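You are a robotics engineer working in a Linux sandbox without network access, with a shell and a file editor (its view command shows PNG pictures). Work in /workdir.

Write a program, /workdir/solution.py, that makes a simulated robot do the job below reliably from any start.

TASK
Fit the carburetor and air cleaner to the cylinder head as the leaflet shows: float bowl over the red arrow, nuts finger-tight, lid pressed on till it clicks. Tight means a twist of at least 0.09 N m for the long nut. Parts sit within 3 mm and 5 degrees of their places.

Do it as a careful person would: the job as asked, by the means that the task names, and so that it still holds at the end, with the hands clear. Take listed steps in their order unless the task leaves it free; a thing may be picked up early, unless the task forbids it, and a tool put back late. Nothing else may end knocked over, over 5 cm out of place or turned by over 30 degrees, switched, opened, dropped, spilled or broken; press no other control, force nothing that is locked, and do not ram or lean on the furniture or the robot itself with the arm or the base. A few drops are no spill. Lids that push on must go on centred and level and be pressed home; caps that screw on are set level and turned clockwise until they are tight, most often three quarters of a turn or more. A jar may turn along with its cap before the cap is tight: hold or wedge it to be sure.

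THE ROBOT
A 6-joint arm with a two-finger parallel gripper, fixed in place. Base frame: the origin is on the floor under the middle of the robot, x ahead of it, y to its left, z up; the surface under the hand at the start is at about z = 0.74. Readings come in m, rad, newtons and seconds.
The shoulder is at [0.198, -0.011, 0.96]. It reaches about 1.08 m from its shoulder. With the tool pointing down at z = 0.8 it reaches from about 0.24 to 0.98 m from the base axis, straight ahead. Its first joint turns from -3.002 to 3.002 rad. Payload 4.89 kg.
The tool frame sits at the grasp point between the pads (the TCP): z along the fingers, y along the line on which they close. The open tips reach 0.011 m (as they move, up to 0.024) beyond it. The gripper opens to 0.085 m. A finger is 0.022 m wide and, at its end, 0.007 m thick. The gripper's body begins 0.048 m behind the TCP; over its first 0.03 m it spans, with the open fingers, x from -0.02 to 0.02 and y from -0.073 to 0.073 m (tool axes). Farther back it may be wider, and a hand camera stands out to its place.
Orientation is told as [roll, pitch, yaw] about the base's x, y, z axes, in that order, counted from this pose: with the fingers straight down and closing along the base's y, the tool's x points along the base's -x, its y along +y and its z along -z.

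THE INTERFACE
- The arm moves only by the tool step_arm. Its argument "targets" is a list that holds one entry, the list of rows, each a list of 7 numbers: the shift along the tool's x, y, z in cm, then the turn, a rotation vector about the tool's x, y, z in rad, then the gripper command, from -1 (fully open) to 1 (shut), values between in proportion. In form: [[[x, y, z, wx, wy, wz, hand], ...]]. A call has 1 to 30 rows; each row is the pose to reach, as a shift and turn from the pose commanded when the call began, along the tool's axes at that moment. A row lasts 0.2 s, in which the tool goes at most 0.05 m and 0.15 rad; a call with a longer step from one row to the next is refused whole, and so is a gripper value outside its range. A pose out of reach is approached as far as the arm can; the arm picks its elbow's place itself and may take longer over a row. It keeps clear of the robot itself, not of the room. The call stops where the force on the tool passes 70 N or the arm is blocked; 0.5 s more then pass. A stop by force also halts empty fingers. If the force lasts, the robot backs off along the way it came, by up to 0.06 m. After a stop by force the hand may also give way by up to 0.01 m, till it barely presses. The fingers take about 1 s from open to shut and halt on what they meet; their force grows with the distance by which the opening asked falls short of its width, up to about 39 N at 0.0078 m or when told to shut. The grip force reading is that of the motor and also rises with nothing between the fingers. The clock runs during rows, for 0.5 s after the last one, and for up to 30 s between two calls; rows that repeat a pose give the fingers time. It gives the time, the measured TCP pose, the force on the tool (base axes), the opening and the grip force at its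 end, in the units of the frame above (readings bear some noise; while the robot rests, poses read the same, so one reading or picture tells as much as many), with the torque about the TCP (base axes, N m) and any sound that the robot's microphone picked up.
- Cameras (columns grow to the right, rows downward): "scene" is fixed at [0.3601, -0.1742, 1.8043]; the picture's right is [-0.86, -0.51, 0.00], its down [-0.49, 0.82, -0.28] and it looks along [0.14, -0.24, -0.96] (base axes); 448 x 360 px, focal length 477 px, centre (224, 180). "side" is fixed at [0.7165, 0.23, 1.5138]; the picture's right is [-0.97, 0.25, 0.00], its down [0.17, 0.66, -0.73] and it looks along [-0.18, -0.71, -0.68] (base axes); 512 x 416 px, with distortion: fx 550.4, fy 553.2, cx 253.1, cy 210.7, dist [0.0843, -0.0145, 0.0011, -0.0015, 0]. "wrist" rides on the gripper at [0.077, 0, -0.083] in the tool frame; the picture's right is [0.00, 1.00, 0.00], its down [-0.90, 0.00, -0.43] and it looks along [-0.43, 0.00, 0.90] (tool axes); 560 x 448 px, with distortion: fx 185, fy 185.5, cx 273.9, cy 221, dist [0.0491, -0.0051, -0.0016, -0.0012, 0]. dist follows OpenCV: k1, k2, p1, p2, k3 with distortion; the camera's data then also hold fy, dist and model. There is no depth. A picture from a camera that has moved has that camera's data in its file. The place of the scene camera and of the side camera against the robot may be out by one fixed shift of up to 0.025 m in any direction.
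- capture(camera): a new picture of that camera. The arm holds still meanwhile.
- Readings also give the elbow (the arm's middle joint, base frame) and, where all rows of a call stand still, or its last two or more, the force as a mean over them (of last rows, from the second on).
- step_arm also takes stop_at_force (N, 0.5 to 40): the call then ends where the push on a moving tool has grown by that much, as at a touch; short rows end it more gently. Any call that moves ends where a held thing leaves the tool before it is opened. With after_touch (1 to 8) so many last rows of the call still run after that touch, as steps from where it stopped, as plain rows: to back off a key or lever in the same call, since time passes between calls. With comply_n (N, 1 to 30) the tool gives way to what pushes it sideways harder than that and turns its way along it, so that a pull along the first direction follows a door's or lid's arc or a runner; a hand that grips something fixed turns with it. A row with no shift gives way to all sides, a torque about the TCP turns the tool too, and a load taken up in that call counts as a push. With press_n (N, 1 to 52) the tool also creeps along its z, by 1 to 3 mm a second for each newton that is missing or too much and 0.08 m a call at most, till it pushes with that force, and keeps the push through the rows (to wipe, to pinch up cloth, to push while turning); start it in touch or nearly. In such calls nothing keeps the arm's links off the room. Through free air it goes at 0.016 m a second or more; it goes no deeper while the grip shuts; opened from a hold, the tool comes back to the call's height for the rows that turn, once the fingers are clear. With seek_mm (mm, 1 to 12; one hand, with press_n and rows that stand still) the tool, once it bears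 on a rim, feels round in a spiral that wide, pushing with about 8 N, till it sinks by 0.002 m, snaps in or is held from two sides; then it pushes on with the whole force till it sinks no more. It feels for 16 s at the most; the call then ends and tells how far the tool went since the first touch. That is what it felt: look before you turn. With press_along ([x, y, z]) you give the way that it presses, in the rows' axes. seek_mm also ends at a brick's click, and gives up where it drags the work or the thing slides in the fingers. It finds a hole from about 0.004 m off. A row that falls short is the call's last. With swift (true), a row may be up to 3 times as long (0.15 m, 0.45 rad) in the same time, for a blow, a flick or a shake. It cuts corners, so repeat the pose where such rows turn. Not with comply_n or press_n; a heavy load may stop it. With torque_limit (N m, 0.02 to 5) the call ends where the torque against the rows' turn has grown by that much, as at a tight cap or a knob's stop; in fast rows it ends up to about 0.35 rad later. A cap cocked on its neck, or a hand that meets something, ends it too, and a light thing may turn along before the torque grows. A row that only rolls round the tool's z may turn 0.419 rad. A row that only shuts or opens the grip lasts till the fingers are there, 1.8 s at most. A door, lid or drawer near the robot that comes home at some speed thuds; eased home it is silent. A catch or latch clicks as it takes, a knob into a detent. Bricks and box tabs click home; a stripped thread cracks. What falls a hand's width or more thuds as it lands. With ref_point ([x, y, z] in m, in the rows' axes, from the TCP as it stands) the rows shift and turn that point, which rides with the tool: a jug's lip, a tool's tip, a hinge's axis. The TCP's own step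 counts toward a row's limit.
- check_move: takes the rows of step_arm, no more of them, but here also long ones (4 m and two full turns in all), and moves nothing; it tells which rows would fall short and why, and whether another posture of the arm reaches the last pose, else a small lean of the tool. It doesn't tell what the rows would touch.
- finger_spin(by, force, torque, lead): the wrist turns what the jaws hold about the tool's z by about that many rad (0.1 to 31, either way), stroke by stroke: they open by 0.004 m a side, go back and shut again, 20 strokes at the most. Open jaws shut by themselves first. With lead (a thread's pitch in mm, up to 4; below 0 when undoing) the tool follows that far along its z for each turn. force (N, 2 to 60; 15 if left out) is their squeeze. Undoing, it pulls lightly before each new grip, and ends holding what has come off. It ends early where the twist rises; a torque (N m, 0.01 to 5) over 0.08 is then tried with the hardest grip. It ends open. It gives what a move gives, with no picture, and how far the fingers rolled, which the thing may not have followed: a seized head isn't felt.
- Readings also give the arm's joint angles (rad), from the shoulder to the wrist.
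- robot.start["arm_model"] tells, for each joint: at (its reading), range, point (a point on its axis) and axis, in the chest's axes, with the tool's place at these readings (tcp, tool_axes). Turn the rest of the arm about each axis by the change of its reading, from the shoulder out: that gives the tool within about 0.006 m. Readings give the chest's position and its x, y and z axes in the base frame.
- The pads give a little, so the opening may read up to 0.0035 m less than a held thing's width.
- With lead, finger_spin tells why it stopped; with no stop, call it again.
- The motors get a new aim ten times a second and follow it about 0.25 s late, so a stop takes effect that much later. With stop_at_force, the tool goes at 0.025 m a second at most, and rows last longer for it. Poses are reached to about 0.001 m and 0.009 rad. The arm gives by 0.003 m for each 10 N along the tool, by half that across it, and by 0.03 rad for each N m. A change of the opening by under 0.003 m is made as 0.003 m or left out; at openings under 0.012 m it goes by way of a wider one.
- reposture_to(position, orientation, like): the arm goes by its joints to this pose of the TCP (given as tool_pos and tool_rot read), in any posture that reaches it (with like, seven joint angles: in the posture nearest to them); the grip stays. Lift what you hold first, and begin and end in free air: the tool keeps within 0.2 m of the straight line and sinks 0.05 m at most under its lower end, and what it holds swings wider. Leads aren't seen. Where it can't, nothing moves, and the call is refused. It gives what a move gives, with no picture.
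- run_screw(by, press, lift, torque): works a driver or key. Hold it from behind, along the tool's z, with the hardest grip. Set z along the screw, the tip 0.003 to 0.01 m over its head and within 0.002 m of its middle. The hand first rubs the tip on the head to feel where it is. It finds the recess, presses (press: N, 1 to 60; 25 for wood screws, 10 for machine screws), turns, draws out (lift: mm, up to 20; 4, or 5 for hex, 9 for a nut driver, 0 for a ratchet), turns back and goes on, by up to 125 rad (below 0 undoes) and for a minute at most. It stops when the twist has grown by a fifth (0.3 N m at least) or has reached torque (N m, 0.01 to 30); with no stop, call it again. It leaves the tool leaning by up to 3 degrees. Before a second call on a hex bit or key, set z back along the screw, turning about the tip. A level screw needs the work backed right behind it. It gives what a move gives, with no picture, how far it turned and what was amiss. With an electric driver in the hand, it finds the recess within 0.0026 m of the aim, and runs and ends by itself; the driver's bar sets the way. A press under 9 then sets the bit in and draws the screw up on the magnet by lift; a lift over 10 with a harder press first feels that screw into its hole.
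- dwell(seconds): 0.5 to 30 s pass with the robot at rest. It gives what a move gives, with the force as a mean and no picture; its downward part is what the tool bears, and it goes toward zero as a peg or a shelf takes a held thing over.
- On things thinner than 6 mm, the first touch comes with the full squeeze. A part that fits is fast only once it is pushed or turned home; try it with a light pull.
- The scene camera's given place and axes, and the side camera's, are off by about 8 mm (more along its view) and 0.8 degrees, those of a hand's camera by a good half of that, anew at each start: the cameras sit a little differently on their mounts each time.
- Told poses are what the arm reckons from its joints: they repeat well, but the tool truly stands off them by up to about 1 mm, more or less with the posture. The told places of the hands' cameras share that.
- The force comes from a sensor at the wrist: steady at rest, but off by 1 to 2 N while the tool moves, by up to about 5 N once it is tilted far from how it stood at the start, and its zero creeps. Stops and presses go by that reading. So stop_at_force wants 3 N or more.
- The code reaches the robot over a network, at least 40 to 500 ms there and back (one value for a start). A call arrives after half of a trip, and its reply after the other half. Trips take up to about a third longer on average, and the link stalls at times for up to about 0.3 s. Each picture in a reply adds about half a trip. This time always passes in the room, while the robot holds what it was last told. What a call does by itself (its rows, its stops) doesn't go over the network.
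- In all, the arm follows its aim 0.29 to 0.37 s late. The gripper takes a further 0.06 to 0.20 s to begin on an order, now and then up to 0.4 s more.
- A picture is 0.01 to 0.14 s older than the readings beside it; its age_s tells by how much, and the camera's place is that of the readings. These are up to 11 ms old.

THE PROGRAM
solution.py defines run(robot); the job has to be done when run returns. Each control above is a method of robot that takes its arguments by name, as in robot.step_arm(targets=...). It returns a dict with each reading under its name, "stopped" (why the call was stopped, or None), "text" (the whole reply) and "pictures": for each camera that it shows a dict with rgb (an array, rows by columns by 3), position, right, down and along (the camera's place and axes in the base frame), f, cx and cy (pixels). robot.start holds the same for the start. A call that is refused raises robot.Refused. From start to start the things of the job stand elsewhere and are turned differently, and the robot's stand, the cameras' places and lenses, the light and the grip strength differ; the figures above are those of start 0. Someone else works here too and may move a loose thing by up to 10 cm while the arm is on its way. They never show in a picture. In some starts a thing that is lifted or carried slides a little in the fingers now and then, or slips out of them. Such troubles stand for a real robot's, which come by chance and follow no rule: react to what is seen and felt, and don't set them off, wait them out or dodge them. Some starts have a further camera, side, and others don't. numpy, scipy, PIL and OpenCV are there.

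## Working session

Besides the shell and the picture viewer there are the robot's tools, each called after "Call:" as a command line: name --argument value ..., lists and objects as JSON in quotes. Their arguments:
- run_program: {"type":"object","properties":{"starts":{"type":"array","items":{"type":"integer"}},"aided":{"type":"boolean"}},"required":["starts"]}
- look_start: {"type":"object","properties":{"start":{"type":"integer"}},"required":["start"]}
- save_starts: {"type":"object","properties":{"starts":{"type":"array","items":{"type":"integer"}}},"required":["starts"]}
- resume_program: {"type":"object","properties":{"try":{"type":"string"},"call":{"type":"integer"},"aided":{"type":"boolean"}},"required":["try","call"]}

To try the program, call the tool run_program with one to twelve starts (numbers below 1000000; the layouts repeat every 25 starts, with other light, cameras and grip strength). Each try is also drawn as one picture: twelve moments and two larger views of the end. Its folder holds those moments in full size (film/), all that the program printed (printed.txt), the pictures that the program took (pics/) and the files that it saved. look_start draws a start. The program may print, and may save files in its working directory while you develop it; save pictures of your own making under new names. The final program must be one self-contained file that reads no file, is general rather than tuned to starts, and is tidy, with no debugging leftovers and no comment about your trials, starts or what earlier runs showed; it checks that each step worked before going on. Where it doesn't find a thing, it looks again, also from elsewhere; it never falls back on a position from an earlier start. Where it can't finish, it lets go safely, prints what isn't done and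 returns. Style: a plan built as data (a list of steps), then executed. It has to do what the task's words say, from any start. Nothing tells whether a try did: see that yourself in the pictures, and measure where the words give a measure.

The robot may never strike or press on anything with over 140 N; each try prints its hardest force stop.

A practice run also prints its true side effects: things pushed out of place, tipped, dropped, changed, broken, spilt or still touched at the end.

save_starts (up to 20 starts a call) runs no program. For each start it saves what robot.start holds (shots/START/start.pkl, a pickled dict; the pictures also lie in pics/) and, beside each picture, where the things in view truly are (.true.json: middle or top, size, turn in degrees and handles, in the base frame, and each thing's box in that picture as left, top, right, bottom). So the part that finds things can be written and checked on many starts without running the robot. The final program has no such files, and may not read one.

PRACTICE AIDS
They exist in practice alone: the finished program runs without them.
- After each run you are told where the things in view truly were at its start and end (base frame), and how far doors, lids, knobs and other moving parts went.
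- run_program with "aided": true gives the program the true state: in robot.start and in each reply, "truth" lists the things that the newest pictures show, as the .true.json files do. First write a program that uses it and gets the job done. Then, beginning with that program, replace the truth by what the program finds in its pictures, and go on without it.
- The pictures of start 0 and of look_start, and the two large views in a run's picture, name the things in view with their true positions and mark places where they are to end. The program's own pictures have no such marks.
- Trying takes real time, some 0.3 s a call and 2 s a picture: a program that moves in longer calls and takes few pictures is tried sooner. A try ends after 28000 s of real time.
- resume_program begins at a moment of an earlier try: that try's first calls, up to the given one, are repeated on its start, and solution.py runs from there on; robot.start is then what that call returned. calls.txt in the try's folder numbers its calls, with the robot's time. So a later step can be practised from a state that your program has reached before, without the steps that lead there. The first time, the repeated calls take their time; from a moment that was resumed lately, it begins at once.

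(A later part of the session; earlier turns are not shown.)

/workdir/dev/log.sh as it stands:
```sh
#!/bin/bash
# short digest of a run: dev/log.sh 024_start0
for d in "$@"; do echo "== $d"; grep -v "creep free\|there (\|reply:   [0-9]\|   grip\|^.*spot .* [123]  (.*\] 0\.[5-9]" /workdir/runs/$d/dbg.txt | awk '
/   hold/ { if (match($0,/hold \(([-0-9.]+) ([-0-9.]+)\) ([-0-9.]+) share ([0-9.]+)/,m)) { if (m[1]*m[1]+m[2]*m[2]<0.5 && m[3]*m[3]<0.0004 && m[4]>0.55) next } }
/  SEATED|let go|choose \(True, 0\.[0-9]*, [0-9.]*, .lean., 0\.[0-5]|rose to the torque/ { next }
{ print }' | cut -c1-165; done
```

```bash
cd /workdir && cat src/b_view.py src/d_find.py
```

```text
# ---------------------------------------------------------------- pictures

def hand_blocks(opening):
    """Corners of convex blocks that cover what the hand camera sees of the hand (tool frame)."""
    tip, gap = tip_reach(opening) / MM, opening / 2 / MM
    sections = [[(11, gap, gap + 7.5, tip), (11, gap, gap + 14, tip - 38)],
                [(18, gap + 1, gap + 12, tip - 42), (19.5, 6, 22, -62)],
                [(14, gap + 6, gap + 24, tip - 44), (12, 45, 72, -75)],
                [(18, 0, 30, -50), (38, 0, 42, -85)]]
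    for side in (-1, 1):
        for block in sections:
            yield MM * np.array([(x, side * y, z) for half, inner, outer, z in block
                                 for x in (-half, half) for y in (inner, outer)])


def told_place(picture):
    left, _, right = np.linalg.svd(np.column_stack([picture[key] for key in ("right", "down", "along")]))
    return Pose(np.array(picture["position"], float), left @ right)


class View:
    """A picture with its camera.  `fix` is the camera's true offset from its told place."""

    def __init__(self, picture, fix=np.zeros(6), tool=None, opening=0.085):
        self.rgb = np.asarray(picture["rgb"])
        self.log = np.log(self.rgb.astype(np.float32) + 12)
        self.soft = cv2.GaussianBlur(np.sqrt(self.rgb.astype(np.float32) + 12) / 8, (0, 0), 0.6)
        self.told = told_place(picture)
        self.focal = np.array([picture["f"], picture.get("fy", picture["f"])])
        self.centre = np.array([picture["cx"], picture["cy"]]) - 0.5
        self.lens = np.array(picture.get("dist", np.zeros(5)), float)
        self.tool, self.opening = tool, opening
        self.correct(fix)

    def correct(self, fix):
        self.camera = self.told @ Pose(fix[:3], turn(fix[3:6]))
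        self.free = np.zeros(self.rgb.shape[:2], np.uint8)
        self.free[3:-3, 3:-3] = 1
        if self.tool is not None:
            for block in hand_blocks(self.opening):
                share = np.linspace(0, 1, 8)[:, None, None, None]
                edges = (block[:, None] * share + block[None] * (1 - share)).reshape(-1, 3)
                hull = cv2.convexHull(np.round(self.project(self.tool(edges))).astype(np.int32))
                cv2.fillConvexPoly(self.free, hull, 0)
            self.free = cv2.erode(self.free, np.ones((5, 5)))

    def bend(self, x, y):
        k1, k2, p1, p2, k3 = self.lens
        r2 = np.minimum(x * x + y * y, 5)
        gain = 1 + r2 * (k1 + r2 * (k2 + r2 * k3))
        return np.stack([x * gain + 2 * p1 * x * y + p2 * (r2 + 2 * x * x),
                         y * gain + p1 * (r2 + 2 * y * y) + 2 * p2 * x * y], -1)

    def project(self, points):
        local = (np.asarray(points) - self.camera.p) @ self.camera.R
        depth = np.maximum(local[..., 2], 1e-3)
        x, y = np.clip(local[..., 0] / depth, -9, 9), np.clip(local[..., 1] / depth, -9, 9)
        return self.bend(x, y) * self.focal + self.centre

    def rays(self, pixels):
        target = (np.asarray(pixels, float) - self.centre) / self.focal
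        guess = target.copy()
        for _ in range(12):
            guess += target - self.bend(guess[..., 0], guess[..., 1])
        return np.concatenate([guess, np.ones_like(guess[..., :1])], -1)

    @staticmethod
    def sample(image, pixels):
        grid = pixels.astype(np.float32).reshape(len(pixels), -1, 2)
        values = cv2.remap(image, grid[..., 0], grid[..., 1], cv2.INTER_LINEAR)
        return values.reshape(pixels.shape[:-1] + image.shape[2:])

    def sees(self, pixels):
        return self.sample(self.free, pixels) > 0


class Sheet:
    """A level grid of points, on which pictures are laid out as if seen from straight above."""

    def __init__(self, middle, half_x, half_y, step, yaw=0.0):
        self.frame, self.step = Pose.flat(at_height(middle, 0), yaw), step
        self.half = np.array([round(half_x / step), round(half_y / step)])
        self.cells = np.stack(np.meshgrid(*[np.arange(2 * n + 1) for n in self.half]), -1)

    def point(self, cells, z):
        flat = (np.asarray(cells) - self.half) * self.step
        return self.frame(np.concatenate([flat, np.full_like(flat[..., :1], z)], -1))

    def lay(self, view, z):
        """The picture's log colours on the plane at height z, and how sharply each cell is seen."""
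        points = self.point(self.cells, z)
        pixels = view.project(points)
        seen = cv2.erode(view.sees(pixels).astype(np.uint8), np.ones((5, 5)))
        drop = max(view.camera.p[2] - z, 0.0)
        sharpness = view.focal[0] * MM * drop / np.sum((points - view.camera.p) ** 2, -1)
        return view.sample(view.log, pixels), (seen * sharpness).astype(np.float32)


def grain_matches(views, sheet, z, levels):
    """Points of the bench's grain followed from each picture into each other one."""
    laid = []
    for view in views:
        colours, sharpness = sheet.lay(view, z)
        grey = colours.mean(-1)
        grain = cv2.GaussianBlur(grey, (0, 0), 1.0) - cv2.GaussianBlur(grey, (0, 0), 6.0)
        usable = cv2.erode((sharpness > 0.25).astype(np.uint8), np.ones((25, 25)))
        laid.append((np.clip(128 + 600 * grain, 0, 255).astype(np.uint8), usable))
    for i, (first, mask_i) in enumerate(laid):
        for j, (second, mask_j) in enumerate(laid[:i]):
            start = cv2.goodFeaturesToTrack(first, 120, 0.002, 20, mask=mask_i & mask_j, blockSize=9)
            if start is None:
                continue
            track = dict(winSize=(25, 25), maxLevel=levels)
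            end, there, misfit = cv2.calcOpticalFlowPyrLK(first, second, start, None, **track)
            back, home, _ = cv2.calcOpticalFlowPyrLK(second, first, end, None, **track)
            good = ((there & home > 0) & (misfit < 14) & (np.linalg.norm(back - start, axis=2) < 0.5)).ravel()
            if good.sum() > 3:
                rays = [views[k].camera.inverse()(sheet.point(cells[good, 0], z))
                        for k, cells in ((i, start), (j, end))]
                yield views[i], rays[0], views[j], rays[1]
                yield views[j], rays[1], views[i], rays[0]


def calibrate(views, middle):
    """The hand camera's offset and the bench's height that make all pictures of the bench agree."""
    sheet = Sheet(middle, 0.24, 0.24, 0.001)
    state = np.r_[np.zeros(6), BENCH_Z]
    for levels, scales in ((3, (3.0, 1.0, 0.3)), (0, (0.3,)), (0, (0.2,))):
        matches = list(grain_matches(views, sheet, state[6], levels))
        if sum(len(match[1]) for match in matches) < 200:
            raise Trouble("the hand camera could not be calibrated")

        def misfit(x):
            offset = Pose(x[:3], turn(x[3:6]))
            errors = [x[:3] / 0.02, x[3:6] / 0.05, [(x[6] - BENCH_Z) / 0.01]]
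            for one, rays, other, seen in matches:
                camera = one.told @ offset
                rays = rays @ camera.R.T
                local = (other.told @ offset).inverse()(camera.p + rays * (x[6] - camera.p[2]) / rays[:, 2:])
                errors.append(((local / local[:, 2:] - seen / seen[:, 2:])[:, :2] * other.focal).ravel())
            return np.concatenate(errors)

        for scale in scales:
            state = least_squares(misfit, state, loss="cauchy", f_scale=scale, x_scale=MM).x
        for view in views:
            view.correct(state[:6])
    return state[:6], state[6]


# ---------------------------------------------------------------- finding and fitting

# How far a guess may be off, along and about x, y and z.
LYING = np.array([0.01, 0.01, 0.0005, 0.002, 0.002, 0.2])
RAISED = np.array([0.01, 0.01, 0.002, 0.01, 0.01, 0.2])
LOOSE = np.array([0.01, 0.01, 0.008, 0.15, 0.15, 0.2])
STACKED = np.array([0.002, 0.002, 0.001, 0.03, 0.03, 0.05])
LEVEL = np.array([0.002, 0.002, 0.0005, 0.002, 0.002, 0.05])
SLIDING = np.array([0.001, 0.0001, 0.001, 0.001, 0.02, 0.005])
SWINGING = np.array([0.001, 0.0001, 0.001, 0.02, 0.06, 0.04])


def tint(log_colours):
    red, green, blue = np.moveaxis(log_colours, -1, 0)
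    return np.stack([(red + green + blue) / 3, red - green, blue - green], -1)


def bench_colour(views, middle, z):
    sheet = Sheet(middle, 0.2, 0.3, 0.004, bearing(middle))
    laid = [sheet.lay(view, z) for view in views]
    return np.median(np.concatenate([tint(colours[sharp > 0]) for colours, sharp in laid]), 0)


def colours_at(points, views, bench):
    """The median tint of each point that is in view."""
    seen = np.full((len(views), len(points), 3), np.nan)
    for row, view in zip(seen, views):
        pixels = view.project(points)
        row[view.sees(pixels)] = (tint(view.sample(view.log, pixels)) - bench)[view.sees(pixels)]
    return np.nanmedian(seen[:, np.isfinite(seen[..., 0]).any(0)], 0) if np.isfinite(seen).any() else seen[0, :0]


def colour_match(model, pose, views, bench):
    """From 0 to 1: how well the pictures show the model's colours on what faces up at this pose."""
    marks, hues = {}, {}
    for surface in model.patches:
        points = surface.points[surface.normals @ pose.R[2] > 0.6]
        points = points[~model.edges.hidden(points, pose.R[2])]
        seen = colours_at(pose(points), views, bench) if len(points) else []
        if len(seen) > 2:
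            middle, spread = COLOURS[surface.colour]
            off_hue = np.median(seen, 0)[1:] - hues.setdefault(surface.colour, np.median(seen, 0)[1:])
            marks.setdefault(surface.colour, []).extend(
                1 / (1 + np.sum(((seen - middle) / spread) ** 4, 1) + (np.linalg.norm(off_hue) / 0.1) ** 4))
    return float(np.prod([np.mean(mark) for mark in marks.values()]) ** (1 / len(marks))) if marks else 0.0


def edge_field(views, sheet, z):
    """Edge directions (as doubled angles) on the plane at height z, averaged over the pictures."""
    total, weight = 0.0, 0.0
    for view in views:
        colours, sharpness = sheet.lay(view, z)
        colours = cv2.GaussianBlur(tint(colours) * np.float32([1, 1.5, 1.5]), (0, 0), 0.7)
        slope = cv2.Sobel(colours, -1, 1, 0, scale=1 / 8) + 1j * cv2.Sobel(colours, -1, 0, 1, scale=1 / 8)
        total = total + sharpness ** 2 * np.sum(slope ** 2, -1) / (np.sum(np.abs(slope) ** 2, -1) + 0.04 ** 2)
        weight = weight + sharpness ** 2
    return total / (weight + 0.02)


def peaks(score, count, apart):
    """The cells (column, row) of the highest local maxima."""
    rows, columns = np.nonzero((score >= cv2.dilate(score, np.ones((apart, apart)))) & (score > 0))
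    order = np.argsort(-score[rows, columns])[:count]
    return np.column_stack([columns[order], rows[order]])


def layers(model, lie):
    """The level edges that show from above when the model lies so, in the fullest bands of height."""
    up = lie.R[2]
    points, along, _ = model.edges.seen_from(10 * up)
    keep = np.abs(along @ up) < 0.7
    for aside in (*lie.R[:2], *-lie.R[:2]):
        keep &= ~model.edges.hidden(points, unit(up + 0.4 * aside), 0.0015)
    points, along = lie(points[keep]), along[keep] @ lie.R.T
    found, total = [], len(points)
    while len(found) < 4 and len(points) > 0.12 * total:
        near = np.abs(points[:, 2] - points[:, 2:]) < 0.004
        band = near[near.sum(1).argmax()]
        found.append((points[band], np.arctan2(along[band, 1], along[band, 0])))
        points, along = points[~band], along[~band]
    return found


def search(model, lie, views, sheet, bench, avoid):
    """The poses on the sheet at which the model, at the height and tilt of `lie`, is most like the pictures."""
    bands = layers(model, lie)
    total = sum(len(points) for points, _ in bands)
    span = max(np.linalg.norm(points[:, :2], axis=1).max() for points, _ in bands) / sheet.step
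    half = int(span) + 2
    fields = [edge_field(views, sheet, points[:, 2].mean()) for points, _ in bands]
    planes = [[cv2.GaussianBlur(part.astype(np.float32), (0, 0), 0.7) for part in (field.real, field.imag)]
              for field in fields]
    sweep = np.pi if model.symmetric and abs(lie.R[2, 2]) > 0.999 else 2 * np.pi
    best, best_angle = np.zeros((2,) + fields[0].shape, np.float32)
    for angle in np.linspace(0, sweep, int(sweep * span / 1.8) + 1, endpoint=False):
        score = 0
        for (points, directions), pair in zip(bands, planes):
            cells = np.round(points @ turn_z(angle).T / sheet.step).astype(int) + half
            for plane, wave in zip(pair, (np.cos, np.sin)):
                kernel = np.zeros((2 * half + 1, 2 * half + 1), np.float32)
                np.add.at(kernel, (cells[:, 1], cells[:, 0]), -wave(2 * (directions + angle)) / total)
                score = score + cv2.filter2D(plane, -1, kernel, borderType=cv2.BORDER_CONSTANT)
        best_angle[score > best] = angle
        best = np.maximum(best, score)
    for piece in avoid:
        best *= piece.distance(sheet.point(sheet.cells, lie(model.corners)[:, 2].min() + 0.006)) > 0
    found = []
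    for (column, row), flip in product(peaks(best, 24, 9), (0.0, np.pi)[:2 - model.symmetric]):
        pose = Pose.flat(sheet.point([column, row], 0), sheet.frame.yaw + best_angle[row, column] + flip) @ lie
        found.append((float(best[row, column]) * (0.1 + 0.9 * colour_match(model, pose, views, bench)), pose))
    return sorted(found, key=lambda entry: -entry[0])[:4]


def nearest_edges(edges, pose, view, reach):
    """For each edge point in view: where the picture shows an edge within `reach` pixels, and how clearly."""
    points, along, outward = edges.seen_from(pose.inverse()(view.camera.p))
    pixels = view.project(pose(points))
    across = unit(view.project(pose(points + along * 1e-4)) - pixels)[:, ::-1] * [1, -1]
    across *= np.where(np.sum(across * (view.project(pose(points + outward * 1e-4)) - pixels), 1) < 0, -1, 1)[:, None]
    offsets = np.arange(-reach - 1, reach + 1.01, 0.5)
    path = pixels[:, None] + across[:, None] * offsets[:, None]
    sideways = across[:, None, ::-1] * [0.7, -0.7]
    profile = sum(view.sample(view.soft, path + k * sideways) for k in (-1, 0, 1)) / 3
    slope = np.linalg.norm(profile[:, 2:] - profile[:, :-2], axis=2)
    before, here, after = slope[:, :-2], slope[:, 1:-1], slope[:, 2:]
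    merit = here / (here + 0.1) * ((here >= before) & (here > after)) / (1 + (offsets[2:-2] / reach) ** 2)
    pick = np.arange(len(points)), merit.argmax(1)
    bow = np.minimum(before[pick] - 2 * here[pick] + after[pick], -1e-6)
    shift = offsets[2:-2][pick[1]] + np.clip(0.25 * (before[pick] - after[pick]) / bow, -0.25, 0.25)
    clarity = (merit[pick] > 0) * here[pick] ** 2 / (here[pick] ** 2 + 0.04 ** 2)
    shown = view.sees(pixels)
    return points[shown], (pixels + across * shift[:, None])[shown], across[shown], clarity[shown]


def fit(edges, guess, views, slack, axes=np.eye(3)):
    """Lays the edges on the pictures.  Gives the pose, and the share of the edges that the pictures show there."""
    def posed(x):
        return Pose(guess.p + axes @ x[:3], turn(axes @ x[3:6]) @ guess.R)

    slack = np.r_[slack, 0.3]           # the last unknown is how much blur widens the thing, in pixels
    state, share = np.zeros(7), 0.0
    for reach in (4, 3, 2, 1.5, 1.5):
        found = [(view, *nearest_edges(edges, posed(state), view, reach)) for view in views]
        clarity = np.concatenate([entry[4] for entry in found])
        if len(clarity) < 20:
            return guess, 0.0

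        def gaps(x):
            pose = posed(x)
            return np.concatenate([np.sum((view.project(pose(points)) - pixels) * across, 1) + x[6]
                                   for view, points, pixels, across, _ in found])

        for _ in range(3):
            gap = gaps(state)
            nudges = np.diag([1e-5] * 7)
            slopes = np.column_stack([gaps(state + nudge) - gap for nudge in nudges]) / 1e-5 * slack
            weight = clarity / (1 + (gap / (0.3 * reach)) ** 2) ** 2
            state += slack * np.linalg.solve(slopes.T @ (slopes * weight[:, None]) + np.eye(7),
                                             -slopes.T @ (gap * weight) - state / slack)
        share = float(np.mean(clarity * (np.abs(gaps(state)) < 0.8)))
    return posed(state), share


@dataclass
class Sighting:
    pose: Pose
    like: float                 # from 0 to 1: how much the pictures look like the model there
    weight: float               # grows with the edges that this explains, too


def sighting(model, guess, views, bench, slack):
    pose, share = fit(model.edges, guess, views, slack)
    like = share * np.sqrt(colour_match(model, pose, views, bench))
    shown = sum(len(model.edges.seen_from(pose.inverse()(view.camera.p))[0]) for view in views)
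    return Sighting(pose, like, like * np.sqrt(shown))


def spot(model, lies, views, sheet, bench, slack, avoid=(), slanted=()):
    """The best sighting of the model on the sheet, in about one of these lies.  Slanted views only help to judge."""
    guesses = [entry for lie in lies for entry in search(model, lie, views, sheet, bench, avoid)]
    guesses = [pose for _, pose in sorted(guesses, key=lambda entry: -entry[0])[:min(3 + len(lies), 40)]]
    floors = np.array([lie(model.corners)[:, 2].min() for lie in lies])
    alikes = [ORIGIN] + [alike for alike in model.alikes if slack is LOOSE or alike.tilt < 0.1]
    if slack is LOOSE:
        middle = ORIGIN.shifted(model.centre)
        alikes += [middle @ Pose(0.005 * way[:3], turn(0.14 * way[3:])) @ middle.inverse()
                   for way in (*np.eye(6)[2:5], *-np.eye(6)[2:5])]
    found = [Sighting(ORIGIN, 0.0, 0.0)]
    for leaders in (3, 1, 0):
        for guess in guesses:
            seen = sighting(model, guess, [*views, *slanted], bench, slack)
            afloat = np.abs(floors - seen.pose(model.corners)[:, 2].min()).min()
            trust = np.interp(afloat, [0.002, 0.008], [1, 0.75])
            found.append(Sighting(seen.pose, trust * seen.like, trust * seen.weight))
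        found.sort(key=lambda seen: -seen.weight)
        guesses = [seen.pose @ alike for seen in found[:leaders] for alike in alikes]
    return found[0]


def traced(edges, pose, view, frame):
    """The edges just where this picture shows them, told in `frame`."""
    points, pixels, across, clarity = nearest_edges(edges, pose, view, 2)
    depth = view.camera.inverse()(pose(points))[:, 2:]
    here, along, outward = ((frame.inverse() @ view.camera)(view.rays(pixels + step) * depth)[clarity > 0.3]
                            for step in (0, across[:, ::-1] * [1, -1], across))
    return Edges.of(here / MM, unit(along - here), unit(outward - here))


def best_fit(edges, guess, offsets, views, slack, margin, axes=np.eye(3)):
    """The best of the fits that begin at these offsets from the guess.  One that ends far off must win by `margin`."""
    fits = [fit(edges, guess @ offset, views, slack, axes) for offset in offsets]
    return max(fits, key=lambda entry: entry[1] - margin * (not entry[0].near(guess, 0.002, 1.0)))


def bright_specks(views, sheet, z):
    """Small bright grey spots on an even ground, such as a nut makes from afar, the clearest first."""
    laid = [sheet.lay(view, z) for view in views]
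    weight = sum(sharpness ** 2 for _, sharpness in laid)
    shine = sum(tint(colours) @ np.float32([0.5, -1.2, 1.0]) * sharpness ** 2 for colours, sharpness in laid)
    shine = cv2.GaussianBlur(shine / (weight + 1e-6), (0, 0), 1.6)
    ring = cv2.circle(np.zeros((25, 25), np.uint8), (12, 12), 9, 1, 2)
    high, low = cv2.dilate(shine, ring), cv2.erode(shine, ring)
    return sheet.point(peaks((shine - high) / (0.5 + high - low) * weight / (weight + 0.05), 12, 9), z)
```

```bash
cd /workdir && dev/log.sh 038_start12 038_start13 | head -330
```

```text
== 038_start12
[80s p12] SURVEY [-2.935 -2.478 -4.641  0.62   2.751  0.754] 0.7396 (646.9 -294.7 739.0) rv(-0.001 0.000 -2.356) 0.77 12 missing []
[80s p12] ===== insulator block
[123s p18]     reply:  thud  (-256.0 -36.5 158.1) [-0.5, -0.3, 0.1] 0.0749
[123s p18] !! TROUBLE move DROPPED
[123s p18]   recover insulator block held (802.1 -87.8 919.6)
[149s p21] spot insulator block 3 FALLEN (736.8 -43.4 751.7) [179 -1 -122] 0.64 w22.5 /19.1 29s TRUE (727 -36 747) y-123 t180
[206s p24] spot insulator block 4 FALLEN (737.0 -43.6 752.7) [179 -0 -123] 0.63 w30.7 /27.1 32s TRUE (727 -36 747) y-123 t180
[206s p24]   choose (False, 4.27, 0.06, 'lean', 0.7) RESCUE (0.0 37.3 -6.9) slope -0.01
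[259s p27]   free place (609.4 -496.6 755.7) rv(1.116 -0.680 -0.943)
[307s p30] spot insulator block 3 FALLEN (626.7 -485.7 737.8) [0 1 -67] 0.72 w24.3 /21.1 27s TRUE (638 -480 747) y-67 t0
[362s p33] spot insulator block 4 FALLEN (626.6 -485.8 738.3) [0 -0 -67] 0.70 w33.3 /29.1 32s TRUE (638 -480 747) y-67 t0
[415s p37] RESULT insulator block OK 2 249s tilt 0 vs 0
[415s p37]   free place (603.5 -499.7 739.6) rv(0.000 0.000 -1.169)
[430s p37] ===== carburetor
[446s p39] spot carburetor 2  (928.2 -318.7 738.3) [-0 -0 -7] 0.43 w15.6 /9.2 2s TRUE (930 -330 766) y-7 t0
[476s p43]     reply:  thud  (-108.0 56.3 157.1) [-0.7, -0.5, -0.1] 0.0714
[476s p43] !! TROUBLE move DROPPED
[476s p43]   recover carburetor held (763.2 -255.8 953.7)
[507s p46] spot carburetor 3 FALLEN (872.1 -259.7 766.1) [-92 61 -148] 0.49 w21.6 /20.5 96s TRUE (877 -287 770) y-146 t90
[558s p49] spot carburetor 4 FALLEN (872.2 -259.9 765.4) [-90 61 -146] 0.47 w29.1 /27.5 91s TRUE (877 -287 770) y-146 t90
[558s p49]   choose (False, 2.87, 0.052, 'lean', 0.0) RESCUE (-27.6 -4.2 26.0) slope -0.0
[611s p52]   free place (553.6 -578.0 752.7) rv(0.668 0.397 -2.973)
[652s p55] spot carburetor 3 FALLEN (559.1 -578.4 738.4) [0 -0 -175] 0.65 w28.5 /27.1 101s TRUE (555 -565 766) y-174 t0
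[710s p58] spot carburetor 4 FALLEN (558.9 -578.4 738.4) [0 -0 -174] 0.62 w38.6 /35.7 88s TRUE (555 -565 766) y-174 t0
[762s p62] RESULT carburetor OK 2 543s tilt 0 vs 0
[762s p62]   free place (543.1 -584.7 739.6) rv(-0.000 -0.000 -3.044)
[778s p62] ===== air cleaner base
[810s p67] !! TROUBLE move DROPPED
[810s p67]   recover air cleaner base held (687.6 -388.8 896.8)
[838s p70] spot air cleaner base 3 FALLEN (710.4 -409.3 739.5) [0 -0 7] 0.69 w25.1 /19.1 16s TRUE (710 -408 746) y7 t0
[882s p73] spot air cleaner base 4 FALLEN (710.3 -409.4 738.5) [-1 0 7] 0.66 w34.1 /24.3 20s TRUE (710 -408 746) y7 t0
[924s p77] RESULT air cleaner base OK 1 88s tilt 0 vs 0
[924s p77] !! TROUBLE free_place there is no free place to set it down
[924s p77]   recover air cleaner base held (710.4 -409.2 804.7)
[929s p77] !! TROUBLE free_place there is no free place to set it down
[934s p77] !! TROUBLE free_place there is no free place to set it down
[939s p77] !! TROUBLE free_place there is no free place to set it down
[962s p77]     reply: stopped in row 13: touch as was asked; the c   (36.7 125.5 -0.2) [0.3, -0.2, 1.2] 0.0601
[967s p77] ===== pleated filter
[975s p78] CRASH Traceback (most recent call last):
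  File "solution.py", line 1838, in run
    try: _run(robot)
         ~~~~^^^^^^^
  File "solution.py", line 1730, in run
    job.run()
    ~~~~~~~^^
  File "solution.py", line 1868, in _exp
    if not _get(j,step): print(nm,'NOT TAKEN'); continue
           ~~~~^^^^^^^^
  File "solution.py", line 1856, in _get
    j.take(step)
    ~~~~~~^^^^^^
  File "solution.py", line 1745, in g
    try: r=f(*a,**k)
           ~^^^^^^^^
  File "solution.py", line 1494, in take
    grasp = self.grasp_for(step)
  File "solution.py", line 1745, in g
    try: r=f(*a,**k)
           ~^^^^^^^^
  File "solution.py", line 1444, in grasp_for
    grasp = self.choose(step, pose, grasps(model, floor - pose.p[2], far))
  File "solution.py", line 1434, in choose
    goal = grasp.fits and self.best_goal(step, grasp.tool.inverse(), grasp.opening)
                          ~~~~~~~~~~~~~~^^^^^^^^^^^^^^^^^^^^^^^^^^^^^^^^^^^^^^^^^^^
  File "solution.py", line 1413, in best_goal
    for goal in self.goals(step):
                ~~~~~~~~~~^^^^^^
  File "solution.py", line 1396, in goals
    return [self.seat(step), self.seat(step) @ HALF_TURN][:1 + step.model.symmetric]
            ~~~~~~~~~^^^^^^
  File "solution.py", line 1389, in seat
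    frame = Pose.flat(at_height(self.base.p, self.head.p[2]), self.base.yaw) if step.on_base else self.head
                                ^^^^^^^^^^^
AttributeError: 'NoneType' object has no attribute 'p'

== 038_start13
[76s p12] SURVEY [-1.921 -7.918  3.108  1.289  6.781 -1.837] 0.7395 (646.0 -293.3 739.1) rv(0.002 0.001 -2.355) 0.78 12 missing []
[76s p12] ===== insulator block
[111s p18] !! TROUBLE move DROPPED
[111s p18]   recover insulator block held (663.6 -316.7 926.3)
[137s p21] spot insulator block 3 FALLEN (807.8 -424.4 751.9) [179 -2 141] 0.67 w23.2 /20.8 46s TRUE (816 -415 747) y142 t180
[192s p24] spot insulator block 4 FALLEN (807.1 -424.2 752.8) [180 -1 141] 0.64 w31.4 /27.3 31s TRUE (816 -415 747) y142 t180
[192s p24]   choose (False, 4.72, 0.06, 'lean', 0.7) RESCUE (0.0 41.0 -11.6) slope -0.01
[244s p27]   free place (545.9 -183.6 755.6) rv(0.533 1.498 2.049)
[285s p30] spot insulator block 3 FALLEN (536.0 -196.8 738.7) [1 -1 142] 0.64 w21.4 /19.6 23s TRUE (530 -207 747) y141 t0
[334s p33] spot insulator block 4 FALLEN (536.3 -197.1 739.1) [0 0 141] 0.66 w31.1 /27.2 31s TRUE (530 -207 747) y141 t0
[386s p37] RESULT insulator block OK 2 251s tilt 0 vs 0
[386s p37]   free place (520.1 -208.4 739.5) rv(0.000 0.000 2.477)
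[400s p37] ===== carburetor
[450s p43] !! TROUBLE move DROPPED
[450s p43]   recover carburetor held (615.4 -262.6 953.9)
[467s p46] spot carburetor 3 FALLEN (684.5 -288.8 773.7) [63 4 -44] 0.30 w12.4 /12.4 92s TRUE (423 -7 769) y160 t90
[510s p49] spot carburetor 4 FALLEN (643.9 -329.8 786.3) [89 27 137] 0.31 w17.4 /15.8 141s TRUE (423 -7 769) y160 t90
[510s p49] !! TROUBLE grasp_for it cannot be reached
[510s p49]   recover carburetor  (708.3 -323.2 842.6)
[543s p49] RESULT carburetor FAILED 0 278s
[543s p49] ===== air cleaner base
[575s p54] !! TROUBLE move DROPPED
[575s p54]   recover air cleaner base held (604.6 -351.4 922.6)
[604s p57] spot air cleaner base 3 FALLEN (657.6 -429.8 749.1) [4 -10 99] 0.57 w20.7 /13.0 19s TRUE (659 -431 757) y99 t10
[652s p60] spot air cleaner base 4 FALLEN (657.4 -429.7 750.3) [-3 9 -81] 0.58 w29.9 /22.4 26s TRUE (659 -431 757) y99 t10
[652s p60]   choose (False, 2.06, 0.06, 'lean', 0.06) RESCUE (-1.2 0.0 9.0) slope -0.06
[702s p63]   free place (580.1 -118.4 747.4) rv(0.000 0.000 -1.422)
[718s p63]     reply: stopped in row 2: touch as was asked; the co   (-77.1 -170.2 10.8) [0.1, -0.3, 0.2] 0.0598
[718s p63]     creep TOUCH (-77.1 -170.2 10.8) -0.1 0.1
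[736s p66] spot air cleaner base 3 FALLEN (579.6 -119.3 739.4) [1 1 99] 0.66 w24.2 /19.2 17s TRUE (581 -119 746) y99 t0
[766s p69] spot air cleaner base 4 FALLEN (579.6 -119.2 738.7) [-0 0 99] 0.64 w33.1 /24.9 26s TRUE (581 -119 746) y99 t0
[813s p73] RESULT air cleaner base OK 2 213s tilt 0 vs 0
[813s p73]   free place (580.1 -118.4 739.5) rv(0.000 0.000 1.724)
[826s p73] ===== pleated filter
[833s p74] CRASH Traceback (most recent call last):
  File "solution.py", line 1838, in run
    try: _run(robot)
         ~~~~^^^^^^^
  File "solution.py", line 1730, in run
    job.run()
    ~~~~~~~^^
  File "solution.py", line 1868, in _exp
    if not _get(j,step): print(nm,'NOT TAKEN'); continue
           ~~~~^^^^^^^^
  File "solution.py", line 1856, in _get
    j.take(step)
    ~~~~~~^^^^^^
  File "solution.py", line 1745, in g
    try: r=f(*a,**k)
           ~^^^^^^^^
  File "solution.py", line 1494, in take
    grasp = self.grasp_for(step)
  File "solution.py", line 1745, in g
    try: r=f(*a,**k)
           ~^^^^^^^^
  File "solution.py", line 1444, in grasp_for
    grasp = self.choose(step, pose, grasps(model, floor - pose.p[2], far))
  File "solution.py", line 1434, in choose
    goal = grasp.fits and self.best_goal(step, grasp.tool.inverse(), grasp.opening)
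                          ~~~~~~~~~~~~~~^^^^^^^^^^^^^^^^^^^^^^^^^^^^^^^^^^^^^^^^^^^
  File "solution.py", line 1413, in best_goal
    for goal in self.goals(step):
                ~~~~~~~~~~^^^^^^
  File "solution.py", line 1396, in goals
    return [self.seat(step), self.seat(step) @ HALF_TURN][:1 + step.model.symmetric]
            ~~~~~~~~~^^^^^^
  File "solution.py", line 1389, in seat
    frame = Pose.flat(at_height(self.base.p, self.head.p[2]), self.base.yaw) if step.on_base else self.head
                                ^^^^^^^^^^^
AttributeError: 'NoneType' object has no attribute 'p'
```

```bash
cd /workdir && cat dev/edit.py && cat dev/t12.py && cat dev/rv.py
```

```text
def edit(p,*pairs):
    p='/workdir/'+p; s=open(p).read()
    for a,b in pairs:
        if isinstance(a,tuple):
            i=s.index(a[0]); j=s.index(a[1],i); s=s[:i]+b+s[j:]
        else:
            assert a in s,a
            s=s.replace(a,b)
    open(p,'w').write(s)
exec(open('/workdir/dev/rv.py').read())
CASES=(('037_start7',(67,68,69,70,71,72),BASE,(518,-376,774)),('033_start7',(35,36,37,38,39),PORT_GASKET,(683,-396,880)),('030_start2',(28,29,30,31,32),CARBURETOR,(709,214,779)),('030_start4',(18,19,20,21,22),INSULATOR,(730,404,747)),('030_start2',(18,19,20,21,22),INSULATOR,(729,518,747)),('030_start4',(43,44,45,46,47),FILTER,(871,-347,754)),('030_start4',(53,54,55,56,57),LID,(792,-165,761)),('030_start2',(52,53,54,55,56),NUT,(627,-275,749)))
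def one(case):
    d,ns,m,c=case; m=globals()[m]
    r=Run('/workdir/runs/'+d); vs=[r.view(k) for k in ns]; t=time.time(); log=[]
    global sighting
    s0=globals().setdefault('_s0',sighting)
    def sighting(*a): s=s0(*a); log.append(s); return s
    s=spot(m,[l.shifted(UP*r.z) for l in m.lies((.22,.45,.7))]+[l.shifted(UP*(r.z+z*MM)) for l in m.lies((.45,)) for z in range(152,64,-13) if c[2]>850],vs[:3],Sheet(np.array(c)*MM,.08,.08,.001 if m is NUT else .002),r.bench,LOOSE,(),vs[3:])
    log.sort(key=lambda e:-e.weight); other=next(e for e in log if not any(e.pose.near(s.pose@q,.2,.3) for q in ([ORIGIN,HALF_TURN] if m.symmetric else [ORIGIN])))
    txt=f"{m.name} {time.time()-t:.0f}s col {colour_match(m,s.pose,vs,r.bench):.2f} "+' '.join(f"| {e.weight:.1f} {e.like:.2f} {np.degrees(Rotation.from_matrix(e.pose.R).as_euler('xyz')).round()} low {(e.pose(m.corners)[:,2].min()-r.z)*1000:.1f}" for e in (s,other))
    txt+=' TRUE '+str([(t['centre'],t['yaw'],t['tilt'],t['foot_top_z']) for t in r.D['pics'][ns[1]-1][3] if t['name']==m.name][:1])
    h=24 if m is NUT else 60 if m in (CARBURETOR,INSULATOR) else 100
    return txt,crop(vs[1],s.pose(m.centre),h,150/h,[(m,s.pose,(0,255,0))])
if __name__=='__main__':
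    from multiprocessing import Pool
    cv2.setNumThreads(0)
    nm={id(v):k for k,v in globals().items() if isinstance(v,Model)}
    with Pool(2) as p: R=p.map(one,[(d,ns,nm[id(m)],c) for d,ns,m,c in CASES[eval(sys.argv[1])]],1)
    for t,_ in R: print(t)
    grid([i for _,i in R],4)
# helpers to look at a debug run
exec(open('/workdir/dev/lib.py').read())
class Run:
    def __init__(s,d):
        if not os.path.isdir(str(d)): d=glob.glob(f'/workdir/runs/{int(d):03d}_*')[0]
        s.d=d; s.D=pickle.load(open(d+'/dbg.pkl','rb')); s.files=sorted(glob.glob(d+'/pics/*_wrist.png'),key=lambda f:int(os.path.basename(f).split('_')[0]))
        s.files=s.files[len(s.files)-len(s.D['pics']):]
        s.fix,s.z,s.bench=s.D['fix'],s.D['z'],s.D['bench']; s.head=s.D['head'] and Pose(*s.D['head'])
    def view(s,n):
        p,R,o=s.D['pics'][n-1][:3]; pic=loadpic(s.files[n-1])
        if s.d.split('/')[-1]<'019':
            p0,R0=s.D['pics'][28][:2]; t=View(pic).told@(Pose(p0,R0).inverse()@View(loadpic(s.files[28])).told).inverse(); p,R=t.p,t.R
        return View(pic,s.fix,Pose(p,R),o)
def crop(v,centre,half=60,scale=4,things=()):
    c=v.project(np.array(centre)); x0,y0=int(c[0])-half,int(c[1])-half
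    im=cv2.warpAffine(v.rgb,np.float32([[scale,0,-x0*scale+(scale-1)/2],[0,scale,-y0*scale+(scale-1)/2]]),(int(2*half*scale),)*2,flags=cv2.INTER_CUBIC)
    for m,pose,col in things:
        pts=m.edges.seen_from(pose.inverse()(v.camera.p))[0]
        for u in v.project(pose(pts)):
            cv2.circle(im,(int((u[0]-x0+.5)*scale),int((u[1]-y0+.5)*scale)),1,col,-1)
    return im
def P(p,rv): return Pose(np.array(p)*MM,turn(rv))
class FakeRobot:
    def __init__(s,start): s.start=start
class Replay:
    """runs Job.survey on the stored pictures of a run"""
    def __new__(c,r,start=0):
        j=Job(FakeRobot(pickle.load(open(f'/workdir/shots/{start%25}/start.pkl','rb')))); n=[0]
        def look():
            n[0]+=1; v=r.view(n[0]); v.correct(j.hand.fix); j.hand.pose=v.tool; return v
        j.hand.look=look; j.travel=lambda *a,**k:None; j.n=n
        return j
```

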